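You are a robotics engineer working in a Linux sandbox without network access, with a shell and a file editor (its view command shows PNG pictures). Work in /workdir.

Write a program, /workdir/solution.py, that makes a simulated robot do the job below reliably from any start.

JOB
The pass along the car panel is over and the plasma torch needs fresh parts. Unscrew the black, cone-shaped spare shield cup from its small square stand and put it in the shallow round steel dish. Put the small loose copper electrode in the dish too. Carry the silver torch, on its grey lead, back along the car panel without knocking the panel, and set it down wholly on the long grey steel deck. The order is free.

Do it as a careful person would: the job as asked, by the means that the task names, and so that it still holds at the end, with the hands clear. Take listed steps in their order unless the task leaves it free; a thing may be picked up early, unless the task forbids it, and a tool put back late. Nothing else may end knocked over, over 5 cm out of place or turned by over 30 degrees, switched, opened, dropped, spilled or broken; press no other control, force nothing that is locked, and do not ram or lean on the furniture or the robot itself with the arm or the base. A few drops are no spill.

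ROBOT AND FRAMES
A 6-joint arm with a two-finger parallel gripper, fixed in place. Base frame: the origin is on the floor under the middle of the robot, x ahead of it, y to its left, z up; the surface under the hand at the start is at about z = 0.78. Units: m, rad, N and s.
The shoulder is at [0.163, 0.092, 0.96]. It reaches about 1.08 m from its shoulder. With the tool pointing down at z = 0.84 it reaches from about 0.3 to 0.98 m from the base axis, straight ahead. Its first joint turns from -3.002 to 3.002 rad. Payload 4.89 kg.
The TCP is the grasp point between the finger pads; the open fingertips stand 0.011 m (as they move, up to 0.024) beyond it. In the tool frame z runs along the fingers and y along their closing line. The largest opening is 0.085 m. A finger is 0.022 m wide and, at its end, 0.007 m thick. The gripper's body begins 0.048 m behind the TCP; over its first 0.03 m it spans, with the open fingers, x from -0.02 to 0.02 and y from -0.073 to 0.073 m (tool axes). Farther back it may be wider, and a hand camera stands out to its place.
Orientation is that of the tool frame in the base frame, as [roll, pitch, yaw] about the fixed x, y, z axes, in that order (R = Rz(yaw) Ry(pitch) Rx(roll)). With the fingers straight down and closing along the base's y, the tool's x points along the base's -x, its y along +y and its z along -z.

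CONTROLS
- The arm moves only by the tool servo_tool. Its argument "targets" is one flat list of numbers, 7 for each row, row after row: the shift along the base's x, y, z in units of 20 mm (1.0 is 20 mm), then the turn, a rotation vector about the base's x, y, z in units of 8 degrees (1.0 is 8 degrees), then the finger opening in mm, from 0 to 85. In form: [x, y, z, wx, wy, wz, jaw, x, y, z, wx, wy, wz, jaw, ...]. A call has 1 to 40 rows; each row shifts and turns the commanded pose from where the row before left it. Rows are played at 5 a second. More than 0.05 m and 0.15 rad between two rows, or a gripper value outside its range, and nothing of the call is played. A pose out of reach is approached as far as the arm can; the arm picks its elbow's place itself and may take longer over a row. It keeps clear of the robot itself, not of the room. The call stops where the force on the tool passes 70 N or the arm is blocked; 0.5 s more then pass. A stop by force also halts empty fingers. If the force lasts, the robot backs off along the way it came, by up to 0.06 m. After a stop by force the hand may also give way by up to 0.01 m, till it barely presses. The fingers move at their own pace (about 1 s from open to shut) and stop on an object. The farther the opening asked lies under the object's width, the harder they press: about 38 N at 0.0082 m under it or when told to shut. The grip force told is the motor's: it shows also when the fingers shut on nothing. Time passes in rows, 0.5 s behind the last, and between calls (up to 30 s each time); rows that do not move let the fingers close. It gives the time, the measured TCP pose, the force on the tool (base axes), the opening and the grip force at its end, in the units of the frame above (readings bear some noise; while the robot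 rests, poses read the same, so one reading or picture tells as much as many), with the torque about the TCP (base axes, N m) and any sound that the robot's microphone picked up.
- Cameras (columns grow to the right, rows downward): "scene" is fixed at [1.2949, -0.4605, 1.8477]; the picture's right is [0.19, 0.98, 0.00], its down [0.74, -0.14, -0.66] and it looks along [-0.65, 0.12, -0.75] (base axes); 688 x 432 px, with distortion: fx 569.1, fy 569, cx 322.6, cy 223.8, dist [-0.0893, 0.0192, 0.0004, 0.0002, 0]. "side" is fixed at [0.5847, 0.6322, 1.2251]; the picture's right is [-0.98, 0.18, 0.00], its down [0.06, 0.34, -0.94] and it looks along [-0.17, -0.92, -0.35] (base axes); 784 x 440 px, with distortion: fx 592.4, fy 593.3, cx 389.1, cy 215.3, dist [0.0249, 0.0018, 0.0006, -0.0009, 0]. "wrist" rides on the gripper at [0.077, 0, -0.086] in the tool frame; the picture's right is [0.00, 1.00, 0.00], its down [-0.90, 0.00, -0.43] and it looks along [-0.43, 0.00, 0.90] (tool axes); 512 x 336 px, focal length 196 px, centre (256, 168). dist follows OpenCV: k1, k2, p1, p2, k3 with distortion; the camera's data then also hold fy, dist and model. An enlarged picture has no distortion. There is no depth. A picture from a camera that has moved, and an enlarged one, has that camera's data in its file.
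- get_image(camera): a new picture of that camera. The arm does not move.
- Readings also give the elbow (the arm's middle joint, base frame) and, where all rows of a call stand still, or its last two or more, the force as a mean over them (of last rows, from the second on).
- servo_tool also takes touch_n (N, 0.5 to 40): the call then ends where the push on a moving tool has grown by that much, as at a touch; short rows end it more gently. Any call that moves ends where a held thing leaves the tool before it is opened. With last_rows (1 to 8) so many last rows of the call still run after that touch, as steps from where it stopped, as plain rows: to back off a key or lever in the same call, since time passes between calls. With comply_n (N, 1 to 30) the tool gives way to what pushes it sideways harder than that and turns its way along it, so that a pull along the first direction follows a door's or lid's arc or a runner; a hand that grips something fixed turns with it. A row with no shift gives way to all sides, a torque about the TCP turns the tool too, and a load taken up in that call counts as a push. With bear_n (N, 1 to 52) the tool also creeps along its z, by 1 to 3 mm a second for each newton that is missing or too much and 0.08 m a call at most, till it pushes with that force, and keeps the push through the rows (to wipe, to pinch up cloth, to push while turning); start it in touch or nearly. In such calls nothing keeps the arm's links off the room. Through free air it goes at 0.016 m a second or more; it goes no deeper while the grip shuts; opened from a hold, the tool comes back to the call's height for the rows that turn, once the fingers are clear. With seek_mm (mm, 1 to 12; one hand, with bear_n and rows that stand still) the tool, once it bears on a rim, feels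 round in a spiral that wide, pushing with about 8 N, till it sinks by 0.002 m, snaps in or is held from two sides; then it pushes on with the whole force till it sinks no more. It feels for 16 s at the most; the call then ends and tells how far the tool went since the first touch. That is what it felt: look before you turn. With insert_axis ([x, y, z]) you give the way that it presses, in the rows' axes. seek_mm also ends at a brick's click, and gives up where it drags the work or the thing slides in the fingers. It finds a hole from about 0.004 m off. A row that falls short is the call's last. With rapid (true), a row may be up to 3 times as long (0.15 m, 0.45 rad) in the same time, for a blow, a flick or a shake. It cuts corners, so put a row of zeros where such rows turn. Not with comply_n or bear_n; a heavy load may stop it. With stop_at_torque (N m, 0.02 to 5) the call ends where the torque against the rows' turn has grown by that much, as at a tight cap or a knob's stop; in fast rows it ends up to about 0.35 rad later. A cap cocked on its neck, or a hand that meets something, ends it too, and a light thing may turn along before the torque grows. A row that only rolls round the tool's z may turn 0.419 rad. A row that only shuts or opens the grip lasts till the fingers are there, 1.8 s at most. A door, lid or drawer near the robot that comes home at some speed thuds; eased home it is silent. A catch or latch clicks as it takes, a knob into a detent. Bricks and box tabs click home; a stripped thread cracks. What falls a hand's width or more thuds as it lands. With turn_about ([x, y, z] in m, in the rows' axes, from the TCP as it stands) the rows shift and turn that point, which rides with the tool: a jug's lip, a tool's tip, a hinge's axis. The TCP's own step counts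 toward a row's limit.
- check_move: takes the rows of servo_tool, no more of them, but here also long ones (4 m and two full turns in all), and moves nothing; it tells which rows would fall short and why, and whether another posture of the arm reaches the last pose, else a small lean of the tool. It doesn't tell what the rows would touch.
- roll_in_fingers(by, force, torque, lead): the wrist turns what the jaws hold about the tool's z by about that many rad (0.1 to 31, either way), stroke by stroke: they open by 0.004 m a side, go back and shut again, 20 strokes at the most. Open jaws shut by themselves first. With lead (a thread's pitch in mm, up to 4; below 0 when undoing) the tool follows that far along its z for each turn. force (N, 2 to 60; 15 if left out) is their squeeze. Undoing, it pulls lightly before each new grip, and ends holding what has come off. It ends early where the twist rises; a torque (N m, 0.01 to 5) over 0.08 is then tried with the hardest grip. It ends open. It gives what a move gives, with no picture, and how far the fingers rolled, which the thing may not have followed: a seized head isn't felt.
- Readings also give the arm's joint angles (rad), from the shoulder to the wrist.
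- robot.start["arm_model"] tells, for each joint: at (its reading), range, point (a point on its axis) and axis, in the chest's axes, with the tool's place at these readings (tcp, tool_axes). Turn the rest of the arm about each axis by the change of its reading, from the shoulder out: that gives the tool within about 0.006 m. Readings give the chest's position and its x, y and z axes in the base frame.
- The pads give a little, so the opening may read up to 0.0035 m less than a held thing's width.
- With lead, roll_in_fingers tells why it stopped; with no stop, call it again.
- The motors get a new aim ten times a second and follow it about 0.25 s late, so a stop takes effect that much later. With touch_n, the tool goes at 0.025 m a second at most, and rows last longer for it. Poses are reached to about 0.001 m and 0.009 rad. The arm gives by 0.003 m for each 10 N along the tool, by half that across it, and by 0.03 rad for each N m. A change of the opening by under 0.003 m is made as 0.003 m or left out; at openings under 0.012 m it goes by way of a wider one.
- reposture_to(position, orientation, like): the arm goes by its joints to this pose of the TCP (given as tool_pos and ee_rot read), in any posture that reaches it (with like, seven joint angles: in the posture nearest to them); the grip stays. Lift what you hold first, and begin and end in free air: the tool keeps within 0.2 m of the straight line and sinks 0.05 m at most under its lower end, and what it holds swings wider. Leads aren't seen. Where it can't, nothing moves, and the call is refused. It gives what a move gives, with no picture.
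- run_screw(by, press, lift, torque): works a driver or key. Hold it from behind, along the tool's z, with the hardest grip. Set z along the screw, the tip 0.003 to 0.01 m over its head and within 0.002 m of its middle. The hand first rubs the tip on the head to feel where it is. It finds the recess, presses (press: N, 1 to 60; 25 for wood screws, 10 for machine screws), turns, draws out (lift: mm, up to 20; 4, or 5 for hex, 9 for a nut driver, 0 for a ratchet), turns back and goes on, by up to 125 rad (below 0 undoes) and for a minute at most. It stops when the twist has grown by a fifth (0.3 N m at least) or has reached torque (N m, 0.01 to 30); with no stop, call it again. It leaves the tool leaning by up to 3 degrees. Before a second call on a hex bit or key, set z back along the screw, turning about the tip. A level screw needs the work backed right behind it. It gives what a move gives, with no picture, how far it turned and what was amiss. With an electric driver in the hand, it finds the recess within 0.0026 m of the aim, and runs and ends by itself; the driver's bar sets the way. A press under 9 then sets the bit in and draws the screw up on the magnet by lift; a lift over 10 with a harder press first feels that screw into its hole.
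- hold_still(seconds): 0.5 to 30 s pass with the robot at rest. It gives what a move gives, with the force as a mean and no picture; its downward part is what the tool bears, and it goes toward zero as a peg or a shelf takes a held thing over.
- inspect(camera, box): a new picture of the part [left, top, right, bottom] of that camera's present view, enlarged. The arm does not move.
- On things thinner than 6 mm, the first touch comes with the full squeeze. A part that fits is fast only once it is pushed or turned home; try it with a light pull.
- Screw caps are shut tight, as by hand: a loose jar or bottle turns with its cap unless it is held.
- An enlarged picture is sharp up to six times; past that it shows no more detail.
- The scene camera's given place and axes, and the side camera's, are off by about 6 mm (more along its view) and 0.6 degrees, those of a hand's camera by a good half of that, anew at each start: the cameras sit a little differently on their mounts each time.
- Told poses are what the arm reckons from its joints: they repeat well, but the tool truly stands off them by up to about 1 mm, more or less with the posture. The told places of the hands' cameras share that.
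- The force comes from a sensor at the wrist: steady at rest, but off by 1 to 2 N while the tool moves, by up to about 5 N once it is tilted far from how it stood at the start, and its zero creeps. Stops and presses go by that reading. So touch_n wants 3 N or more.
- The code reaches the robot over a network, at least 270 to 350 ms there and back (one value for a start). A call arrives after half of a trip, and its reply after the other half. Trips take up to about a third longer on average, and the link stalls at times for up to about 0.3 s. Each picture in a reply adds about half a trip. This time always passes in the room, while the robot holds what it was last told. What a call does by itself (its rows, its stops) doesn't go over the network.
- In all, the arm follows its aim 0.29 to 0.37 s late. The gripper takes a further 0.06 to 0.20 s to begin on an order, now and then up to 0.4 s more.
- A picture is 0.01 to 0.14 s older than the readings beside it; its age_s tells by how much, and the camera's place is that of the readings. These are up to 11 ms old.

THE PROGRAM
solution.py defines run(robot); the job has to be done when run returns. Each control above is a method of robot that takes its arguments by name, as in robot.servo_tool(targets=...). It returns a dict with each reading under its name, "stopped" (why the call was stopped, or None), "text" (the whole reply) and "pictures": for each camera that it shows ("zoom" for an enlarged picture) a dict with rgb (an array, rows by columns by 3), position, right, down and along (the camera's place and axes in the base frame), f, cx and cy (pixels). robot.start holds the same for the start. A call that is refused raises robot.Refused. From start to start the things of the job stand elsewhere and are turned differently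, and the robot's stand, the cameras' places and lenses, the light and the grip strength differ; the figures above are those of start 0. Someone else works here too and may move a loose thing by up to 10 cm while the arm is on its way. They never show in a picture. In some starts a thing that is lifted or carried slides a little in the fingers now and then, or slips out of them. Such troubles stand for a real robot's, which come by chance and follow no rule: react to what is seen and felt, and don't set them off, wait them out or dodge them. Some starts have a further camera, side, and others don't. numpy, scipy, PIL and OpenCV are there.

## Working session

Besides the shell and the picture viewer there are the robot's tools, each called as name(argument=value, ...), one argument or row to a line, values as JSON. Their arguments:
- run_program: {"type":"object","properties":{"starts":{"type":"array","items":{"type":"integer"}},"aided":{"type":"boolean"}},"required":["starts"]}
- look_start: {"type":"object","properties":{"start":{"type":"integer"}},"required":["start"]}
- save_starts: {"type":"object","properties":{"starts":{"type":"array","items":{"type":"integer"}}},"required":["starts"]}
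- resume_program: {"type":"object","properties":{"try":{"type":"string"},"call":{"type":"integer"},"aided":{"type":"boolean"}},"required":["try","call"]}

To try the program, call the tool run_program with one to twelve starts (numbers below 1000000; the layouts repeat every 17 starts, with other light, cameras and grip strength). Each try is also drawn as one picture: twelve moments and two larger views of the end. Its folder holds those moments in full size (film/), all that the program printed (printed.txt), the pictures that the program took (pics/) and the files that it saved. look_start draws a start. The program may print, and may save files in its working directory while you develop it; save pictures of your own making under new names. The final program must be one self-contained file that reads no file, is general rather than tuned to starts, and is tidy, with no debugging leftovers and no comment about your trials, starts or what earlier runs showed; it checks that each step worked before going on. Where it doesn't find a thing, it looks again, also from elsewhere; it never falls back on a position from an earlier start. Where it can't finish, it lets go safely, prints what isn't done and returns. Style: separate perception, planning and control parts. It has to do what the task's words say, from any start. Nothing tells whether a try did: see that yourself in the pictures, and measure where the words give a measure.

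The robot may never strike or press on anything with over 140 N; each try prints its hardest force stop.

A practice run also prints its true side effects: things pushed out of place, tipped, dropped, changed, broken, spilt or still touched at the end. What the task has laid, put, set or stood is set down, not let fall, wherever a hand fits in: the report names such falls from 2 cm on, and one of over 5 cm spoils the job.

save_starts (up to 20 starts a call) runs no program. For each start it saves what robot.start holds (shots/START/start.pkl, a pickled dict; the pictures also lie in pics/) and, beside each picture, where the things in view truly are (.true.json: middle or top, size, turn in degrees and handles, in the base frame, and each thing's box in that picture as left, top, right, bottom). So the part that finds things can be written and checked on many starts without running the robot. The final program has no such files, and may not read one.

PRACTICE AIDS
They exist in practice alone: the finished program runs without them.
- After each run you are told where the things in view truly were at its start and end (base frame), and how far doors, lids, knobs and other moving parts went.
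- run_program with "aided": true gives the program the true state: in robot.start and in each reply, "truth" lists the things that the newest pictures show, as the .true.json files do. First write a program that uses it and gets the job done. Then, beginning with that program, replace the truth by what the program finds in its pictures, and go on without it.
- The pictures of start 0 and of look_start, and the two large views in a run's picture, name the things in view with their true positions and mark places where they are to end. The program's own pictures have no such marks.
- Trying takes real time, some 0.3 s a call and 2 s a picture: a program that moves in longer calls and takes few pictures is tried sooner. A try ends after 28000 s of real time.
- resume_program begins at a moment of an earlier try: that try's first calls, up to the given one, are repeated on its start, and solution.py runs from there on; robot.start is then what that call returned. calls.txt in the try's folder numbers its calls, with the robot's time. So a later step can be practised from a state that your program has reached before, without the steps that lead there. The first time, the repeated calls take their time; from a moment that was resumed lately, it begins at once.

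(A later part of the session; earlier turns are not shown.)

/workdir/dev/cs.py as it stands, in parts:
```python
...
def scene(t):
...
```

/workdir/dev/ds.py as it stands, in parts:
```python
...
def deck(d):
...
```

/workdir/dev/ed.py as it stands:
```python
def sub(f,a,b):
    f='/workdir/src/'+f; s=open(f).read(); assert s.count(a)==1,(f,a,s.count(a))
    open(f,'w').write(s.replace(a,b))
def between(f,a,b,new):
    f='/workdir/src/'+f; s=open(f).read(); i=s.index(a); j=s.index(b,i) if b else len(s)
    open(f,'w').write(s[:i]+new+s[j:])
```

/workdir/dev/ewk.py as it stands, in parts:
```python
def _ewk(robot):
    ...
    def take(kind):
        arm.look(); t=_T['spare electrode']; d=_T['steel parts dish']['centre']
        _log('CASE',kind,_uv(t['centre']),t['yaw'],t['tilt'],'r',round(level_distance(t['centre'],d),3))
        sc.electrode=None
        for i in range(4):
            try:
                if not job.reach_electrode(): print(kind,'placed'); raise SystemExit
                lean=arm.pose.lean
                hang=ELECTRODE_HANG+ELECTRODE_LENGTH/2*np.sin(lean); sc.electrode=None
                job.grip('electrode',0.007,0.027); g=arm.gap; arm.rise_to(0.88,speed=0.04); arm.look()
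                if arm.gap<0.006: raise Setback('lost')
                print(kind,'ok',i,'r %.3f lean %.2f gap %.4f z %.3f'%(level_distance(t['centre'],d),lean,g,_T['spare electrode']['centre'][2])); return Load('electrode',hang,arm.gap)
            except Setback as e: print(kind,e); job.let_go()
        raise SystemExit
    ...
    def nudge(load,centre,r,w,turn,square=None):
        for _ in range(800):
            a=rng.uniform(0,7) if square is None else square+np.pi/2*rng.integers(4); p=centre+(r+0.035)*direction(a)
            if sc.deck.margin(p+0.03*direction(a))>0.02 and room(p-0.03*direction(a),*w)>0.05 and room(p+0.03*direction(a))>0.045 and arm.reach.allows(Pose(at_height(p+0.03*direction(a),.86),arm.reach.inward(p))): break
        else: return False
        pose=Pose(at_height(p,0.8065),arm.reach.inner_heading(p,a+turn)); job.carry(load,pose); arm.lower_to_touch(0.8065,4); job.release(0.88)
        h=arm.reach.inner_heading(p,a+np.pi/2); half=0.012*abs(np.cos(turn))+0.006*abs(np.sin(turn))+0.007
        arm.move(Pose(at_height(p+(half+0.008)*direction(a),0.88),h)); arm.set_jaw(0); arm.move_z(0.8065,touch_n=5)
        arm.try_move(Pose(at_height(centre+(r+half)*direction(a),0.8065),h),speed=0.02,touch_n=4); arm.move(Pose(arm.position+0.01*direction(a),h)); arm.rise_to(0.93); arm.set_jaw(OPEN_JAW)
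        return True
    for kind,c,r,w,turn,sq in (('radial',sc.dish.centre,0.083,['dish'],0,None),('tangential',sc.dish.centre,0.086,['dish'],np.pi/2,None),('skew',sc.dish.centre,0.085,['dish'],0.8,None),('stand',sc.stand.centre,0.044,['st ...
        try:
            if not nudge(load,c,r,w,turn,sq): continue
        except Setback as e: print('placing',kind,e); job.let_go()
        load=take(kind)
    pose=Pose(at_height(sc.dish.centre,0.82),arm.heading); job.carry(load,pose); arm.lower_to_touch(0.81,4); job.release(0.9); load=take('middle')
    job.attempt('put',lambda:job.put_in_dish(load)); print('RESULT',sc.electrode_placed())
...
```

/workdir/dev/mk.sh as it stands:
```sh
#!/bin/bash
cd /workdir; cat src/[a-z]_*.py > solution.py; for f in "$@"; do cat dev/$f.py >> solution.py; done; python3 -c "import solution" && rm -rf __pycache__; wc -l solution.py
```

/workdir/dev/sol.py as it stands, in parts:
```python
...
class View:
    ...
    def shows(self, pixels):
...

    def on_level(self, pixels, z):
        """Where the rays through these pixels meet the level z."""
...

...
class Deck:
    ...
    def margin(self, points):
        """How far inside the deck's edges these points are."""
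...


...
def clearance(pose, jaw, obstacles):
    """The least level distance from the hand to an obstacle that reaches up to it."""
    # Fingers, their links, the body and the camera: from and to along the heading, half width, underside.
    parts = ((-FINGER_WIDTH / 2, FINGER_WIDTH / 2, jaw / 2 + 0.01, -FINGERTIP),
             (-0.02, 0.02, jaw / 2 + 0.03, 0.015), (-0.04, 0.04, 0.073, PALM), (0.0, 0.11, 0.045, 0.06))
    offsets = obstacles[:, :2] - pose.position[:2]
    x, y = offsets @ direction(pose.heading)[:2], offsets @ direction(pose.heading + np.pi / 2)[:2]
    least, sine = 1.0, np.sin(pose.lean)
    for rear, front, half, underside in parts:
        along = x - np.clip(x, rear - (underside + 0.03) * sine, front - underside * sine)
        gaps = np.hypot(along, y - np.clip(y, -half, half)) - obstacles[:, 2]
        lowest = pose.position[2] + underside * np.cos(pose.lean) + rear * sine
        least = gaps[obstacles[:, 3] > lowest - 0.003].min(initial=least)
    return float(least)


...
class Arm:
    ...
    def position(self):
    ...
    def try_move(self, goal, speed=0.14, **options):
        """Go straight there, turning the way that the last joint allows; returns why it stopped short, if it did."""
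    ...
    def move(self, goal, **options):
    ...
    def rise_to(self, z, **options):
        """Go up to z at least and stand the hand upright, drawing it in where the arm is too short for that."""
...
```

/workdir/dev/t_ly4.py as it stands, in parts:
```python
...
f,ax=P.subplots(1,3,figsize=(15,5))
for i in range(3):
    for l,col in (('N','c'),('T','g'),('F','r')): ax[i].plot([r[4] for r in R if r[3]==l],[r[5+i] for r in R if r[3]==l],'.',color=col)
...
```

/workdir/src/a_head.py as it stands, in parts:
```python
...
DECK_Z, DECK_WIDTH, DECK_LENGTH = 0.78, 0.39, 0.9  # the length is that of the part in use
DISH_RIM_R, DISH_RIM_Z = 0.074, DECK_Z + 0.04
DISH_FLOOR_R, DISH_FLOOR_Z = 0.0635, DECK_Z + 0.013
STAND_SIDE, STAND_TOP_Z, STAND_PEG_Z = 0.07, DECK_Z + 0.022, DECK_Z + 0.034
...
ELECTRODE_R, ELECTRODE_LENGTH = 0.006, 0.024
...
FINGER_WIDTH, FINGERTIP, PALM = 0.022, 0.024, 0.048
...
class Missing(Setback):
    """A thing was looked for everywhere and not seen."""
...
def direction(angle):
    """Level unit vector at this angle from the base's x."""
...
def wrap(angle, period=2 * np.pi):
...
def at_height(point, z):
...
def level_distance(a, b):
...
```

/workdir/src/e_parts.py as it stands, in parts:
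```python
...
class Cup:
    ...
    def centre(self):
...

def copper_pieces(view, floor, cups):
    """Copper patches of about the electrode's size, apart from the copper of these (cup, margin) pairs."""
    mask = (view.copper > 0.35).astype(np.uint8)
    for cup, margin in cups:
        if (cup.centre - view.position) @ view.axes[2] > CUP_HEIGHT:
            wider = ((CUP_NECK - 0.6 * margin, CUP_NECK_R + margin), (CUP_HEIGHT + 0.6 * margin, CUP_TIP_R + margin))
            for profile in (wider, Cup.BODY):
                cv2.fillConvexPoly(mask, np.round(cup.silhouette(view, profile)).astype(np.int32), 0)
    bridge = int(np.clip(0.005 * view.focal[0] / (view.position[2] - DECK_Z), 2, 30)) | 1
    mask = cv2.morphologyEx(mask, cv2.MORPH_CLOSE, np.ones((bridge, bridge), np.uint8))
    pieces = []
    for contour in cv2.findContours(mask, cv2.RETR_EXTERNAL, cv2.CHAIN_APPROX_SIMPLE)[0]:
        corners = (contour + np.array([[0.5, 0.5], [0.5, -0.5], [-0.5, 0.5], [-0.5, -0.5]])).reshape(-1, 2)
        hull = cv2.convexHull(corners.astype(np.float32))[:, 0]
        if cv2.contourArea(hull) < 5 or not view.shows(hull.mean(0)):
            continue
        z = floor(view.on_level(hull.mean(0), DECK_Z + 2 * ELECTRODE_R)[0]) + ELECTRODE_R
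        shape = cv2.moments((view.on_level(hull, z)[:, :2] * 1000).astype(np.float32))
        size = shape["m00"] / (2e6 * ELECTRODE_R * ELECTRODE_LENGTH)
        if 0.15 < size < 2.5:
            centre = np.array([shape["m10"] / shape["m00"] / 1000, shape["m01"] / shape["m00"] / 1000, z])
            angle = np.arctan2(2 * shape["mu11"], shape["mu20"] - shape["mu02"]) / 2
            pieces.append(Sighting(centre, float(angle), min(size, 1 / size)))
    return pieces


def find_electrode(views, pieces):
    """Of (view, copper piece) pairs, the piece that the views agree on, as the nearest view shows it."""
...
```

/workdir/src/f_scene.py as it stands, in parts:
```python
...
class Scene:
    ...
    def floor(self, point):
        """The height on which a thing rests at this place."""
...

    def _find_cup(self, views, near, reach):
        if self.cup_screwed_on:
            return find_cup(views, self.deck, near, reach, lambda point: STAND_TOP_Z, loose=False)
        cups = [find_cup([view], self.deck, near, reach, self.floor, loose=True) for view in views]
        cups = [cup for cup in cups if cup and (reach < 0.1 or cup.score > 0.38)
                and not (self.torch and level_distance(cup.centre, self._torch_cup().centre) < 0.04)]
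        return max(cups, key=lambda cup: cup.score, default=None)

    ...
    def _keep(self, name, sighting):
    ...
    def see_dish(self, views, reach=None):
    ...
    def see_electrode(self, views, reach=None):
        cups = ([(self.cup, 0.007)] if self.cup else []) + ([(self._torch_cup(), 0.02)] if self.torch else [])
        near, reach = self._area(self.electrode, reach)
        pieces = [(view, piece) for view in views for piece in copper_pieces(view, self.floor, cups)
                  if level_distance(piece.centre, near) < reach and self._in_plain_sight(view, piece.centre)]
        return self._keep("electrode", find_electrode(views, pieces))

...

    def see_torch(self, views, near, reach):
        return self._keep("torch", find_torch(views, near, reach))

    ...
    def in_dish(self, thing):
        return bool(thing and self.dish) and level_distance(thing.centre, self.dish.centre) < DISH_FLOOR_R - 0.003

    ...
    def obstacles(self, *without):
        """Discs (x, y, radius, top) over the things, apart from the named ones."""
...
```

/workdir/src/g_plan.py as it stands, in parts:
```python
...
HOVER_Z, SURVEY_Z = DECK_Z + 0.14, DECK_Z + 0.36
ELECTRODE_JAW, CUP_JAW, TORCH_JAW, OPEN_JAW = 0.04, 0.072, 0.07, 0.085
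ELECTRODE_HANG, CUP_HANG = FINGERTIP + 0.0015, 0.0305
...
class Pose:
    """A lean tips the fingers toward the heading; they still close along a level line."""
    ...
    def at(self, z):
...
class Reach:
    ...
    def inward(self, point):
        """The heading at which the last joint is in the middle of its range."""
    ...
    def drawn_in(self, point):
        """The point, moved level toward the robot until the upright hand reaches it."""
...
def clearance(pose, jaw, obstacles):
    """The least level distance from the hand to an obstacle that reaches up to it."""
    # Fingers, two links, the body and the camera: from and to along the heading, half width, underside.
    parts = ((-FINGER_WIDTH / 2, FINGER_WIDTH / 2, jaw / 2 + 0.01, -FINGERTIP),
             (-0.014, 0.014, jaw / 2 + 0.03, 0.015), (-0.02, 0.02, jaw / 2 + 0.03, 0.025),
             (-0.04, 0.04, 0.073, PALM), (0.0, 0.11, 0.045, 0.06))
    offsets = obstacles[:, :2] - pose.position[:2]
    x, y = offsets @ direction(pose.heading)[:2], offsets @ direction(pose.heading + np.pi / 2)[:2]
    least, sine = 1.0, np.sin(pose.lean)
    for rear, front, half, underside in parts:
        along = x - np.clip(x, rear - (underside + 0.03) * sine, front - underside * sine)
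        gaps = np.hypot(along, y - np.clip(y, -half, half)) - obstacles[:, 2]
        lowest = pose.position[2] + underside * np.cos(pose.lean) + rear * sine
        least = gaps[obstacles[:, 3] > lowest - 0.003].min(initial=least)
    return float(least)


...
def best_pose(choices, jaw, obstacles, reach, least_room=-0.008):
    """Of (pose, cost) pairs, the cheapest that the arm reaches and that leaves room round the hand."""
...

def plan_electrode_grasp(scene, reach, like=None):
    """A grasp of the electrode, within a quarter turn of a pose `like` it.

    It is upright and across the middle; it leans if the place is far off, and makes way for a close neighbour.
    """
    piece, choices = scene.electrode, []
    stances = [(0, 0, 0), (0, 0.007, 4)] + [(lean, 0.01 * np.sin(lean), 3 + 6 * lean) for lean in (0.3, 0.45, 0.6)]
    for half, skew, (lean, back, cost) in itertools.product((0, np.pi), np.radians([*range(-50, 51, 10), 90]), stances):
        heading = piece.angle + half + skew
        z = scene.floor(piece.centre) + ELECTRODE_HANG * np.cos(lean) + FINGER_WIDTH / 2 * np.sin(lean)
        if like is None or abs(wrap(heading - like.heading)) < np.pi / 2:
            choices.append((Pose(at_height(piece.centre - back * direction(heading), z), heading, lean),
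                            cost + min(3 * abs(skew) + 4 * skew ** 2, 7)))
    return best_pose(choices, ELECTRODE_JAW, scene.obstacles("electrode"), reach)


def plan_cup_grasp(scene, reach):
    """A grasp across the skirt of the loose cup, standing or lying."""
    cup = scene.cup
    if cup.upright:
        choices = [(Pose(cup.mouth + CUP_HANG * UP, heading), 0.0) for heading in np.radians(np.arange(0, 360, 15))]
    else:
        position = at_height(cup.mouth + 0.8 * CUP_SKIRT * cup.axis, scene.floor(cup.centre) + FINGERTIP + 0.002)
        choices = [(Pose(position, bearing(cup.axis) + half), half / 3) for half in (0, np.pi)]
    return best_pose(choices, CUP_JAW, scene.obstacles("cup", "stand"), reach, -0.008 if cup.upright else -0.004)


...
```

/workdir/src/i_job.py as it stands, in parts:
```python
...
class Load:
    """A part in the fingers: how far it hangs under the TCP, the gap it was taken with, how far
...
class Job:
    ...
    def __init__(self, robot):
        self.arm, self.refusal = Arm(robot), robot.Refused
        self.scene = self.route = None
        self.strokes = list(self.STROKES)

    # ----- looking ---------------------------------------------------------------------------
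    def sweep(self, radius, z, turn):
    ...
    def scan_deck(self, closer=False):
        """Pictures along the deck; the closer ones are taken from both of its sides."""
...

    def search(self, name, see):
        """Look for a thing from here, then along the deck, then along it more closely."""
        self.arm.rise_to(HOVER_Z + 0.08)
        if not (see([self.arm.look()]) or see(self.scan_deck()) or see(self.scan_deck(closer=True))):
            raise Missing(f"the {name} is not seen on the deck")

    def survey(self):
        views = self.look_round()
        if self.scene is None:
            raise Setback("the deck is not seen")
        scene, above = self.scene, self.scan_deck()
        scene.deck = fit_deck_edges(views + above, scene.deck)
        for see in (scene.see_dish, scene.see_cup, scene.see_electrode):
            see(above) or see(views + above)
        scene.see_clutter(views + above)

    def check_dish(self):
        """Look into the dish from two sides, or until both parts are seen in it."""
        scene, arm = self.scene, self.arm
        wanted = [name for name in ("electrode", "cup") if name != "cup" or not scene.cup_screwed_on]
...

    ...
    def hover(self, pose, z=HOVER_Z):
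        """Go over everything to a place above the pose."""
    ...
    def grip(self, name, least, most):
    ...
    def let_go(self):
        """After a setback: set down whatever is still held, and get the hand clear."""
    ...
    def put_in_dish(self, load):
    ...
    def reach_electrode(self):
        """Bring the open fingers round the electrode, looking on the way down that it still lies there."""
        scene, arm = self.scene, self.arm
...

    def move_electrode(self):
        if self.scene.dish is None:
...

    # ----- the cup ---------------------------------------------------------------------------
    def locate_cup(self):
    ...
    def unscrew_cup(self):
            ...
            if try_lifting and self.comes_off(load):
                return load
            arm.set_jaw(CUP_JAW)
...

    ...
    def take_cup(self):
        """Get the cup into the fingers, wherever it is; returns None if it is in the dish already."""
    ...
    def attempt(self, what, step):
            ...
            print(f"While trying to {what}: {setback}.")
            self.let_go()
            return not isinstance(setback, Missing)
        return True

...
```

View /workdir/dev/a.png

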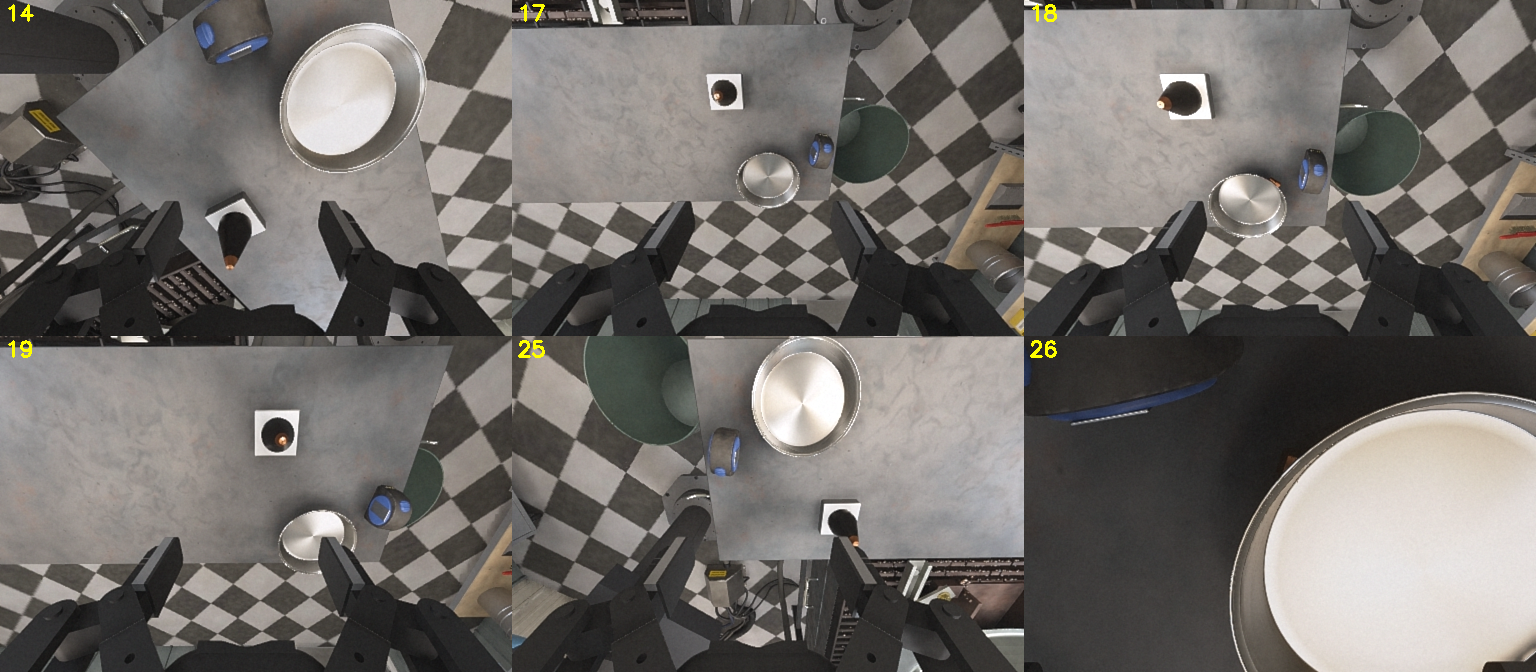

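```bash
cd /workdir/dev; cat > /tmp/e5.py <<'EOF'
import sys; sys.path.insert(0,'/workdir/dev')
from ed import *
sub('a_head.py','''DISH_FLOOR_R, DISH_FLOOR_Z = 0.0635, DECK_Z + 0.013''','''DISH_FLOOR_R, DISH_FLOOR_Z, DISH_FOOT_R = 0.0635, DECK_Z + 0.013, 0.055''')
sub('e_parts.py','''def copper_pieces(view, floor, cups):''','''def copper_pieces(view, floor_behind, cups):''')
sub('e_parts.py','''        if cv2.contourArea(hull) < 5 or not view.shows(hull.mean(0)):
            continue
        z = floor(view.on_level(hull.mean(0), DECK_Z + 2 * ELECTRODE_R)[0]) + ELECTRODE_R
''','''        floor = floor_behind(view, hull.mean(0))
        if floor is None or cv2.contourArea(hull) < 5 or not view.shows(hull.mean(0)):
            continue
        z = floor + ELECTRODE_R
''')
between('f_scene.py','        pieces = [(view, piece) for view','    def see_torch','''        pieces = [(view, piece) for view in views for piece in copper_pieces(view, self._floor_behind, cups)
                  if level_distance(piece.centre, near) < reach and self.deck.margin(piece.centre) > -0.01]
        return self._keep("electrode", find_electrode(views, pieces))

''')
sub('f_scene.py','''    def _find_cup(self''','''    def _floor_behind(self, view, pixel):
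        """The height on which a small thing seen at this pixel rests; None where the dish's wall mirrors it."""
        def within(thing, radius, z):
            return bool(thing) and level_distance(view.on_level(pixel, z)[0], thing.centre) < radius

        if within(self.dish, DISH_RIM_R, DISH_RIM_Z):
            return DISH_FLOOR_Z if within(self.dish, DISH_FLOOR_R + 0.002, DISH_FLOOR_Z + ELECTRODE_R) else None
        if within(self.dish, DISH_FOOT_R, DECK_Z + ELECTRODE_R):
            return None
        return STAND_TOP_Z if within(self.stand, STAND_SIDE / 2 - 0.005, STAND_TOP_Z + ELECTRODE_R) else DECK_Z

    def _find_cup(self''')
sub('f_scene.py','''        return bool(thing and self.dish) and level_distance(thing.centre, self.dish.centre) < DISH_FLOOR_R - 0.003''','''        return (bool(thing and self.dish) and thing.centre[2] > DISH_FLOOR_Z
                and level_distance(thing.centre, self.dish.centre) < DISH_FLOOR_R + 0.003)''')
between('g_plan.py','    # Fingers, two links','    offsets = obstacles','''    # Fingers, their links, the body and the camera: from and to along the heading, half width, underside.
    parts = ((-FINGER_WIDTH / 2, FINGER_WIDTH / 2, jaw / 2 + 0.01, -FINGERTIP),
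             (-0.02, 0.024, jaw / 2 + 0.03, 0.015), (-0.04, 0.04, 0.073, PALM), (0.0, 0.11, 0.045, 0.06))
''')
between('g_plan.py','def plan_electrode_grasp','def plan_cup_grasp','''def plan_electrode_grasp(scene, reach, like=None):
    """Where the open fingers come down for the electrode, within a quarter turn of a pose `like` it.

    That is upright and across its middle; leaning if it lies far off; ahead of it if a neighbour is too close.
    """
    piece, choices = scene.electrode, []
    stances = ([(0, 0, 0)] + [(0, ahead, 3 + 80 * ahead) for ahead in (0.012, 0.024, 0.036)]
               + [(lean, -0.01 * np.sin(lean), 3 + 6 * lean) for lean in (0.3, 0.45, 0.6)])
    skews = np.radians([*range(-50, 51, 10), 90])
    for half, skew, (lean, ahead, cost) in itertools.product((0, np.pi), skews, stances):
        heading = piece.angle + half + skew
        z = piece.centre[2] - ELECTRODE_R + ELECTRODE_HANG * np.cos(lean) + FINGER_WIDTH / 2 * np.sin(lean)
        if like is None or abs(wrap(heading - like.heading)) < np.pi / 2:
            choices.append((Pose(at_height(piece.centre + ahead * direction(heading), z), heading, lean),
                            cost + min(3 * abs(skew) + 4 * skew ** 2, 7)))
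    return best_pose(choices, ELECTRODE_JAW, scene.obstacles("electrode"), reach)


''')
between('i_job.py','    def search(self','    def survey','''    def circle_dish(self):
        """Slanting pictures that show what lies under the dish's rim, on its outside."""
        reach, dish, views = self.arm.reach, self.scene.dish, []
        for turn in np.radians([-135, -45, 45, 135]) if dish else []:
            heading = reach.inward(dish.centre) + turn
            self.hover(Pose(reach.drawn_in(at_height(dish.centre + 0.13 * direction(heading), HOVER_Z)), heading))
            views.append(self.arm.look())
        return views

    def search(self, name, see):
        """Look for a thing from here, then along the deck, then round the dish, then along the deck more closely."""
        self.arm.rise_to(HOVER_Z + 0.08)
        for look in (lambda: [self.arm.look()], self.scan_deck, self.circle_dish, lambda: self.scan_deck(closer=True)):
            views = look()
            if views and see(views):
                return
        raise Missing(f"the {name} is not seen on the deck")

''')
between('i_job.py','    def move_electrode(self','    # ----- the cup','''    def grip_electrode(self):
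        """Shut on the electrode. If it lies behind the fingers, slide back to it first, and out again with it."""
        arm, start = self.arm, self.arm.pose
        back = float((start.position - self.scene.electrode.centre) @ direction(start.heading)) - 0.003
        self.scene.electrode = None
        if back > 0.005:
            arm.try_move(Pose(start.position - back * direction(start.heading), start.heading), 0.02, touch_n=15)
        self.grip("electrode", 0.007, 0.028)
        if back > 0.005:
            arm.move(start.at(start.position[2] + 0.002), speed=0.02)
        return Load("electrode", ELECTRODE_HANG + ELECTRODE_LENGTH / 2 * np.sin(start.lean), arm.gap)

    def move_electrode(self):
        if self.scene.dish is None:
            self.search("dish", self.scene.see_dish)
        if self.reach_electrode():
            self.put_in_dish(self.grip_electrode())
        else:
            self.check_dish()

''')
sub('i_job.py','''"""Bring the open fingers round the electrode, looking''','''"""Bring the open fingers down to the electrode, looking''')
EOF
python3 /tmp/e5.py
python3 - <<'EOF'
s=open('ewk.py').read()
a=s.index("                hang=ELECTRODE_HANG+"); b=s.index("                if arm.gap<0.006")
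s=s[:a]+"                load=job.grip_electrode(); g=arm.gap; arm.rise_to(0.88,speed=0.04); sc.see_dish([arm.look()],0.06)\n"+s[b:]
s=s.replace("return Load('electrode',hang,arm.gap)","return load").replace("for i in range(4):","for i in range(3):")
s=s.replace("('radial',sc.dish.centre,0.083,","('radial',sc.dish,0.076,").replace("('tangential',sc.dish.centre,0.086,","('tangential',sc.dish,0.072,").replace("('skew',sc.dish.centre,0.085,","('skew',sc.dish,0.075,").replace("('stand',sc.stand.centre,","('stand',sc.stand,").replace("nudge(load,c,r,w,turn,sq)","nudge(load,c.centre,r,w,turn,sq)").replace("p=centre+(r+0.035)*direction(a)","p=centre+(r+0.04)*direction(a)").replace("speed=0.02,touch_n=4)","speed=0.02,touch_n=6)")
open('ewk.py','w').write(s)
EOF
cd ..; dev/mk.sh harness ewk
```

```text
1699 solution.py
```

run_program(
  starts=[3,5,10,12,14,16],
  aided=true,
)

```text
start 3: the program ran to its end; ended at 384 s after 181 calls; force stops 0; side effects: none; picture: runs/025_start3/film.png
truly, at the start (base frame, m): left cup stand middle [0.607, -0.1, 0.797], turned 135.0 degrees; spare shield cup middle [0.607, -0.1, 0.84], turned 135.0 degrees; steel parts dish middle [0.798, 0.037, 0.801], turned -40.0 degrees; spare electrode middle [0.772, -0.241, 0.785], turned -31.0 degrees; plasma torch middle [0.262, -0.6, 0.871], turned 133.0 degrees; steel deck top [1.103, -0.467, 0.78], turned 135.0 degrees; near right strap nut middle [0.562, -0.429, 0.812], turned 135.0 degrees; near right strap middle [0.589, -0.43, 0.805], turned to -0.0 degrees (shut 0.0, open 50.0)
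truly, at the end (base frame, m): left cup stand middle [0.599, -0.115, 0.797], turned 139.0 degrees; spare shield cup middle [0.599, -0.115, 0.84], turned 139.0 degrees; steel parts dish middle [0.816, 0.057, 0.801], turned -35.0 degrees; spare electrode middle [0.82, 0.022, 0.799], turned -179.0 degrees; plasma torch middle [0.262, -0.6, 0.871], turned 133.0 degrees; tape measure middle [0.554, 0.137, 0.813], turned -145.0 degrees
truly, parts that move: near right strap turns from 0 (shut) to 50 (open) degrees: -0 at the start, -0 to -0 on the way, -0 at the end; near left strap turns from 0 (shut) to 50 (open) degrees: 0 at the start, 0 to 0 on the way, 0 at the end
62 first ok 0 r 0.279 lean 0.00 gap 0.0127 z 0.859
131 radial ok 0 r 0.073 lean 0.00 gap 0.0127 z 0.859
191 tangential ok 0 r 0.106 lean 0.00 gap 0.0127 z 0.860
256 skew ok 0 r 0.085 lean 0.00 gap 0.0112 z 0.855
326 stand ok 0 r 0.217 lean 0.00 gap 0.0127 z 0.860
366 middle ok 0 r 0.002 lean 0.00 gap 0.0127 z 0.860
383 RESULT True

start 5: the program ran to its end; ended at 342 s after 161 calls; force stops 0; side effects: none; picture: runs/025_start5/film.png
truly, at the start (base frame, m): left cup stand middle [0.671, -0.204, 0.797], turned 135.0 degrees; spare shield cup middle [0.671, -0.204, 0.84], turned 135.0 degrees; steel parts dish middle [0.678, -0.042, 0.801], turned 135.0 degrees; spare electrode middle [0.918, -0.239, 0.785], turned 179.0 degrees; plasma torch middle [0.298, -0.636, 0.871], turned 133.0 degrees; steel deck top [1.138, -0.502, 0.78], turned 135.0 degrees; tape measure middle [0.618, 0.033, 0.813], turned -145.0 degrees
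truly, at the end (base frame, m): left cup stand middle [0.671, -0.204, 0.797], turned 135.0 degrees; spare shield cup middle [0.671, -0.204, 0.84], turned 135.0 degrees; steel parts dish middle [0.663, -0.06, 0.801], turned 138.0 degrees; spare electrode middle [0.702, -0.062, 0.799], turned 84.0 degrees; plasma torch middle [0.298, -0.636, 0.871], turned 133.0 degrees; steel deck top [1.138, -0.502, 0.78], turned 135.0 degrees; tape measure middle [0.618, 0.033, 0.813], turned -145.0 degrees; near right strap middle [0.625, -0.466, 0.805], turned to -0.0 degrees (shut 0.0, open 50.0); near right strap nut middle [0.598, -0.465, 0.812], turned 135.0 degrees
truly, parts that move: near right strap turns from 0 (shut) to 50 (open) degrees: -0 at the start, -0 to -0 on the way, -0 at the end
67 first ok 0 r 0.310 lean 0.00 gap 0.0129 z 0.860
82 placing radial the hand stopped in row 1: the held thing left the tool; the commanded pose is now the measured one
117 radial ok 0 r 0.079 lean 0.00 gap 0.0123 z 0.861
187 tangential ok 0 r 0.104 lean 0.00 gap 0.0101 z 0.860
252 skew ok 0 r 0.102 lean 0.00 gap 0.0129 z 0.861
256 placing stand the hand stopped in row 13: the held thing left the tool; the commanded pose is now the measured one
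285 stand ok 0 r 0.151 lean 0.00 gap 0.0129 z 0.859
324 middle ok 0 r 0.004 lean 0.00 gap 0.0129 z 0.861
341 RESULT True

start 10: the program ran to its end; ended at 398 s after 184 calls; force stops 0; side effects: none; picture: runs/025_start10/film.png
truly, at the start (base frame, m): left cup stand middle [0.574, -0.133, 0.797], turned 135.0 degrees; spare shield cup middle [0.574, -0.133, 0.84], turned 135.0 degrees; steel parts dish middle [0.581, 0.03, 0.801], turned 135.0 degrees; spare electrode middle [0.774, 0.048, 0.785], turned 163.0 degrees; plasma torch middle [0.227, -0.636, 0.871], turned 133.0 degrees; steel deck top [1.068, -0.502, 0.78], turned 135.0 degrees; shield cup middle [0.309, -0.558, 0.809], turned 133.0 degrees; near right strap nut middle [0.527, -0.465, 0.812], turned 135.0 degrees; near right strap middle [0.554, -0.466, 0.805], turned to -0.0 degrees (shut 0.0, open 50.0)
truly, at the end (base frame, m): left cup stand middle [0.574, -0.133, 0.797], turned 135.0 degrees; spare shield cup middle [0.574, -0.133, 0.84], turned 135.0 degrees; steel parts dish middle [0.564, 0.017, 0.801], turned 141.0 degrees; spare electrode middle [0.589, -0.009, 0.799], turned -135.0 degrees; plasma torch middle [0.227, -0.636, 0.871], turned 133.0 degrees; steel deck top [1.068, -0.502, 0.78], turned 135.0 degrees; tape measure middle [0.515, 0.098, 0.813], turned -151.0 degrees
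truly, parts that move: near right strap turns from 0 (shut) to 50 (open) degrees: -0 at the start, -0 to -0 on the way, -0 at the end
62 first ok 0 r 0.194 lean 0.00 gap 0.0125 z 0.859
130 radial ok 0 r 0.077 lean 0.00 gap 0.0125 z 0.860
198 tangential ok 0 r 0.082 lean 0.00 gap 0.0128 z 0.855
265 skew ok 0 r 0.103 lean 0.00 gap 0.0240 z 0.860
302 placing stand the hand stopped in row 3: the force on the tool changed by as much as was asked; the commanded pose now lies on the row's line, as far along as the tool got
334 stand ok 0 r 0.212 lean 0.00 gap 0.0128 z 0.860
380 middle ok 0 r 0.028 lean 0.00 gap 0.0128 z 0.860
397 RESULT True

start 12: the program ran to its end; ended at 386 s after 182 calls; force stops 0; side effects: none; picture: runs/025_start12/film.png
truly, at the start (base frame, m): left cup stand middle [0.646, -0.179, 0.797], turned 135.0 degrees; spare shield cup middle [0.646, -0.179, 0.84], turned 135.0 degrees; steel parts dish middle [0.653, -0.016, 0.801], turned 135.0 degrees; spare electrode middle [0.782, -0.03, 0.785], turned 95.0 degrees; plasma torch middle [0.298, -0.636, 0.871], turned 133.0 degrees; steel deck top [1.138, -0.502, 0.78], turned 135.0 degrees; near right strap nut middle [0.598, -0.465, 0.812], turned 135.0 degrees
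truly, at the end (base frame, m): left cup stand middle [0.633, -0.168, 0.797], turned 136.0 degrees; spare shield cup middle [0.633, -0.168, 0.84], turned 136.0 degrees; steel parts dish middle [0.641, -0.007, 0.801], turned 136.0 degrees; spare electrode middle [0.681, 0.001, 0.799], turned 97.0 degrees; plasma torch middle [0.298, -0.636, 0.871], turned 133.0 degrees; steel deck top [1.138, -0.502, 0.78], turned 135.0 degrees; tape measure middle [0.587, 0.064, 0.813], turned -147.0 degrees
truly, parts that move: near right strap turns from 0 (shut) to 50 (open) degrees: -0 at the start, -0 to -0 on the way, -0 at the end
60 first ok 0 r 0.130 lean 0.00 gap 0.0128 z 0.859
123 radial ok 0 r 0.073 lean 0.00 gap 0.0128 z 0.860
190 tangential ok 0 r 0.083 lean 0.00 gap 0.0101 z 0.859
248 skew ok 0 r 0.114 lean 0.00 gap 0.0128 z 0.861
326 stand ok 0 r 0.199 lean 0.00 gap 0.0101 z 0.859
369 middle ok 0 r 0.009 lean 0.00 gap 0.0128 z 0.861
385 RESULT True

start 14: the program ran to its end; ended at 302 s after 139 calls; force stops 0; side effects: none; picture: runs/025_start14/film.png
truly, at the start (base frame, m): left cup stand middle [0.71, 0.003, 0.797], turned 135.0 degrees; spare shield cup middle [0.71, 0.003, 0.84], turned 135.0 degrees; steel parts dish middle [0.757, 0.149, 0.801], turned -138.0 degrees; spare electrode middle [0.935, 0.025, 0.785], turned -11.0 degrees; plasma torch middle [0.298, -0.565, 0.871], turned 133.0 degrees; steel deck top [1.138, -0.431, 0.78], turned 135.0 degrees; tape measure middle [0.657, 0.24, 0.813], turned -145.0 degrees
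truly, at the end (base frame, m): left cup stand middle [0.71, 0.003, 0.797], turned 135.0 degrees; spare shield cup middle [0.71, 0.003, 0.84], turned 135.0 degrees; steel parts dish middle [0.698, 0.149, 0.801], turned -138.0 degrees; spare electrode middle [0.679, 0.129, 0.799], turned -20.0 degrees; plasma torch middle [0.298, -0.565, 0.871], turned 133.0 degrees; steel deck top [1.138, -0.431, 0.78], turned 135.0 degrees; tape measure middle [0.657, 0.24, 0.813], turned -145.0 degrees
truly, parts that move: near right strap turns from 0 (shut) to 50 (open) degrees: -0 at the start, -0 to -0 on the way, -0 at the end
73 first ok 0 r 0.217 lean 0.00 gap 0.0129 z 0.861
140 radial ok 0 r 0.069 lean 0.00 gap 0.0129 z 0.859
209 tangential ok 0 r 0.079 lean 0.00 gap 0.0101 z 0.860
263 skew the hand stopped in row 4: the force on the tool changed by as much as was asked; the commanded pose now lies on the row's line, as far along as the tool got
278 skew the hand stopped in row 4: the force on the tool changed by as much as was asked; the commanded pose now lies on the row's line, as far along as the tool got
294 skew the hand stopped in row 4: the force on the tool changed by as much as was asked; the commanded pose now lies on the row's line, as far along as the tool got

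start 16: the program ran to its end; ended at 209 s after 96 calls; force stops 0; side effects: none; picture: runs/025_start16/film.png
truly, at the start (base frame, m): left cup stand middle [0.648, -0.129, 0.797], turned 135.0 degrees; spare shield cup middle [0.648, -0.129, 0.84], turned 135.0 degrees; steel parts dish middle [0.73, 0.071, 0.801], turned -124.0 degrees; spare electrode middle [0.608, 0.02, 0.785], turned 82.0 degrees; plasma torch middle [0.298, -0.636, 0.871], turned 133.0 degrees; steel deck top [1.138, -0.502, 0.78], turned 135.0 degrees
truly, at the end (base frame, m): left cup stand middle [0.648, -0.129, 0.797], turned 135.0 degrees; spare shield cup middle [0.648, -0.129, 0.84], turned 135.0 degrees; steel parts dish middle [0.729, -0.037, 0.801], turned -117.0 degrees; spare electrode middle [0.783, -0.049, 0.799], turned -10.0 degrees; plasma torch middle [0.298, -0.636, 0.871], turned 133.0 degrees; steel deck top [1.138, -0.502, 0.78], turned 135.0 degrees; tape measure middle [0.595, 0.108, 0.813], turned -145.0 degrees
truly, parts that move: near right strap turns from 0 (shut) to 50 (open) degrees: -0 at the start, -0 to -0 on the way, -0 at the end
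61 first ok 0 r 0.132 lean 0.00 gap 0.0129 z 0.859
92 placing radial the hand stopped in row 3: the force on the tool changed by as much as was asked; the commanded pose now lies on the row's line, as far along as the tool got
128 radial the hand stopped in row 4: the force on the tool changed by as much as was asked; the commanded pose now lies on the row's line, as far along as the tool got
150 radial the hand stopped in row 1: the force on the tool changed by as much as was asked; the commanded pose now lies on the row's line, as far along as the tool got
201 radial the hand stopped in row 4: the force on the tool changed by as much as was asked; the commanded pose now lies on the row's line, as far along as the tool got
```

```bash
cd /workdir; awk '$1>235 && $1<266' runs/025_start14/log.txt | grep -v "pic " | cut -c1-170 | tail -16; echo; awk '$1>75 && $1<152' runs/025_start16/log.txt | grep -v "pic " | cut -c1-170 | grep -v "   \. " ; echo; grep -B4 "   \. .*held thing" runs/025_start5/log.txt | cut -c1-170
```

```text
 245.3    . 5  (0.150,0.189,0.9299) h128 [-0.3, 0.0, -0.2] tz -0.01 gap 0.0 26.7 
 248.1    . 3  (0.150,0.190,0.9299) h128 [-0.35, 0.07, -0.21] tz -0.01 gap 0.0847 0.0 
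 248.1 CASE skew (0.129,0.261,0.7990) -20.0 120 r 0.028
 248.1 search electrode
 250.2    . 3  (0.150,0.190,0.9999) h128 [-0.4, -0.1, -0.6] tz 0.0 gap 0.0847 0.1 
 250.2   find_electrode (0.128,0.261,0.7860) a71 s0.97 err0.5 [true (0.129,0.261,0.7990) y-20.0 t120] 0.0s
 250.2   plan_electrode_grasp (0.120,0.226,0.8055) h211 0.0s
 254.1    . 12  (0.120,0.225,1.0001) h-149 [0.4, -0.6, 0.2] tz 0.01 gap 0.0847 0.0 
 255.9    . 3  (0.120,0.225,0.9193) h-149 [0.0, 0.4, -0.2] tz 0.0 gap 0.0847 0.1 
 255.9   find_electrode (0.130,0.262,0.7860) a64 s0.81 err2.1 [true (0.129,0.261,0.7990) y-20.0 t120] 0.0s
 255.9   plan_electrode_grasp (0.123,0.227,0.8055) h214 0.0s
 258.2    . 1  (0.123,0.228,0.9200) h-146 [0.2, 0.2, -0.2] tz 0.01 gap 0.0399 0.1 
 262.6    . 4 {'touch_n': 6} (0.123,0.227,0.8445) h-146 [0.3, 0.6, 0.8] tz 0.0 gap 0.0399 0.1 ["stopped in row 4: the force on the tool changed by as much as was asked; t
 262.6 PRINT skew the hand stopped in row 4: the force on the tool changed by as much as was asked; the commanded pose now lies on the row's line, as far along as the too
 262.6 let_go
 264.3    . 4  (0.123,0.227,0.8445) h-146 [0.3, 0.56, 0.51] tz 0.01 gap 0.0399 0.3 

  92.4 PRINT placing radial the hand stopped in row 3: the force on the tool changed by as much as was asked; the commanded pose now lies on the row's line, as far along 
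  92.4 let_go
 101.0 CASE radial (0.278,0.259,0.7990) -10.0 2 r 0.055
 101.0 search electrode
 102.9   find_electrode (0.282,0.262,0.7860) a77 s0.76 err5.4 [true (0.278,0.259,0.7990) y-10.0 t2] 0.0s
 102.9   plan_electrode_grasp (0.282,0.262,0.8055) h257 0.0s
 107.7   find_electrode (0.295,0.263,0.7860) a65 s0.18 err17.9 [true (0.278,0.259,0.7990) y-10.0 t2] 0.0s
 107.7   plan_electrode_grasp (0.295,0.263,0.8055) h245 0.0s
 114.0   find_electrode (0.282,0.262,0.7860) a83 s0.60 err5.5 [true (0.278,0.259,0.7990) y-10.0 t2] 0.0s
 114.0   plan_electrode_grasp (0.282,0.262,0.8055) h83 0.0s
 121.8   find_electrode (0.276,0.254,0.7860) a78 s0.87 err5.2 [true (0.278,0.259,0.7990) y-10.0 t2] 0.0s
 121.8   plan_electrode_grasp (0.276,0.254,0.8055) h88 0.0s
 128.1 PRINT radial the hand stopped in row 4: the force on the tool changed by as much as was asked; the commanded pose now lies on the row's line, as far along as the t
 128.1 let_go
 135.8   plan_electrode_grasp (0.276,0.254,0.8055) h258 0.0s
 141.4   find_electrode (0.296,0.264,0.7860) a61 s0.18 err19.3 [true (0.278,0.259,0.7990) y-10.0 t2] 0.0s
 141.4   plan_electrode_grasp (0.296,0.264,0.8055) h241 0.0s
 148.0   find_electrode (0.285,0.262,0.7860) a82 s0.48 err8.4 [true (0.278,0.259,0.7990) y-10.0 t2] 0.0s
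 149.9 PRINT radial the hand stopped in row 1: the force on the tool changed by as much as was asked; the commanded pose now lies on the row's line, as far along as the t
 149.9 let_go

  74.8    . 5  (0.423,0.214,0.8608) h-128 [0.0, -0.1, -0.1] tz 0.04 gap 0.0129 43.9 
  76.8    . 5  (0.384,0.204,0.8602) h-128 [0.0, -0.4, -0.6] tz 0.02 gap 0.0129 44.4 
  78.8    . 5  (0.345,0.194,0.8609) h-128 [0.1, -0.1, -0.2] tz 0.04 gap 0.0129 43.8 
  80.8    . 5  (0.309,0.176,0.8601) h-128 [-0.3, 0.0, 0.1] tz 0.02 gap 0.0112 0.8 
  81.6    . 5  (0.308,0.176,0.8603) h-128 [0.1, 0.0, -0.2] tz 0.03 gap 0.0 31.6 ['stopped in row 1: the held thing left the tool; the commanded pose is now the measured o
--
 252.0    . 10  (0.213,0.307,0.8803) h65 [-0.1, 0.3, -0.7] tz 0.03 gap 0.0129 43.5 
 252.0    pic 28 get_image
 252.0   find_dish None 0.0s
 252.0 PRINT skew ok 0 r 0.102 lean 0.00 gap 0.0129 z 0.861
 256.0    . 22  (0.229,0.291,0.8779) h156 [-0.4, 0.2, 0.1] tz 0.03 gap 0.0 34.4 ['stopped in row 13: the held thing left the tool; the commanded pose is now the measured 
```

```bash
cd /workdir/dev; cat > /tmp/e6.py <<'EOF'
import sys; sys.path.insert(0,'/workdir/dev')
from ed import *
sub('i_job.py','''        self.strokes = list(self.STROKES)
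''','''        self.strokes = list(self.STROKES)
        self.dish_in_doubt = False
''')
sub('i_job.py','''    def check_dish(self):''','''    def make_sure_of_dish(self):
        if self.scene.dish is None or self.dish_in_doubt:
            self.search("dish", self.scene.see_dish)
            self.dish_in_doubt = False

    def check_dish(self):''')
sub('i_job.py','''        if self.scene.dish is None:
            self.search("dish", self.scene.see_dish)
        if self.reach_electrode():''','''        self.make_sure_of_dish()
        if self.reach_electrode():''')
sub('i_job.py','''        if self.scene.dish is None:
            self.search("dish", self.scene.see_dish)
        load = self.take_cup()
        if load is None:
            return self.check_dish()
        self.scene.cup = None
        self.put_in_dish(load)''','''        self.make_sure_of_dish()
        load = self.take_cup()
        if load:
            self.scene.cup = None
            self.put_in_dish(load)
        else:
            self.check_dish()''')
sub('i_job.py','''            self.let_go()
            return not isinstance''','''            self.let_go()
            self.dish_in_doubt = True
            return not isinstance''')
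EOF
python3 /tmp/e6.py; cd ..; dev/mk.sh harness; awk 'length>120{print FILENAME": "FNR": "length}' src/*.py
```

```text
1655 solution.py
src/i_job.py: 494: 121
```

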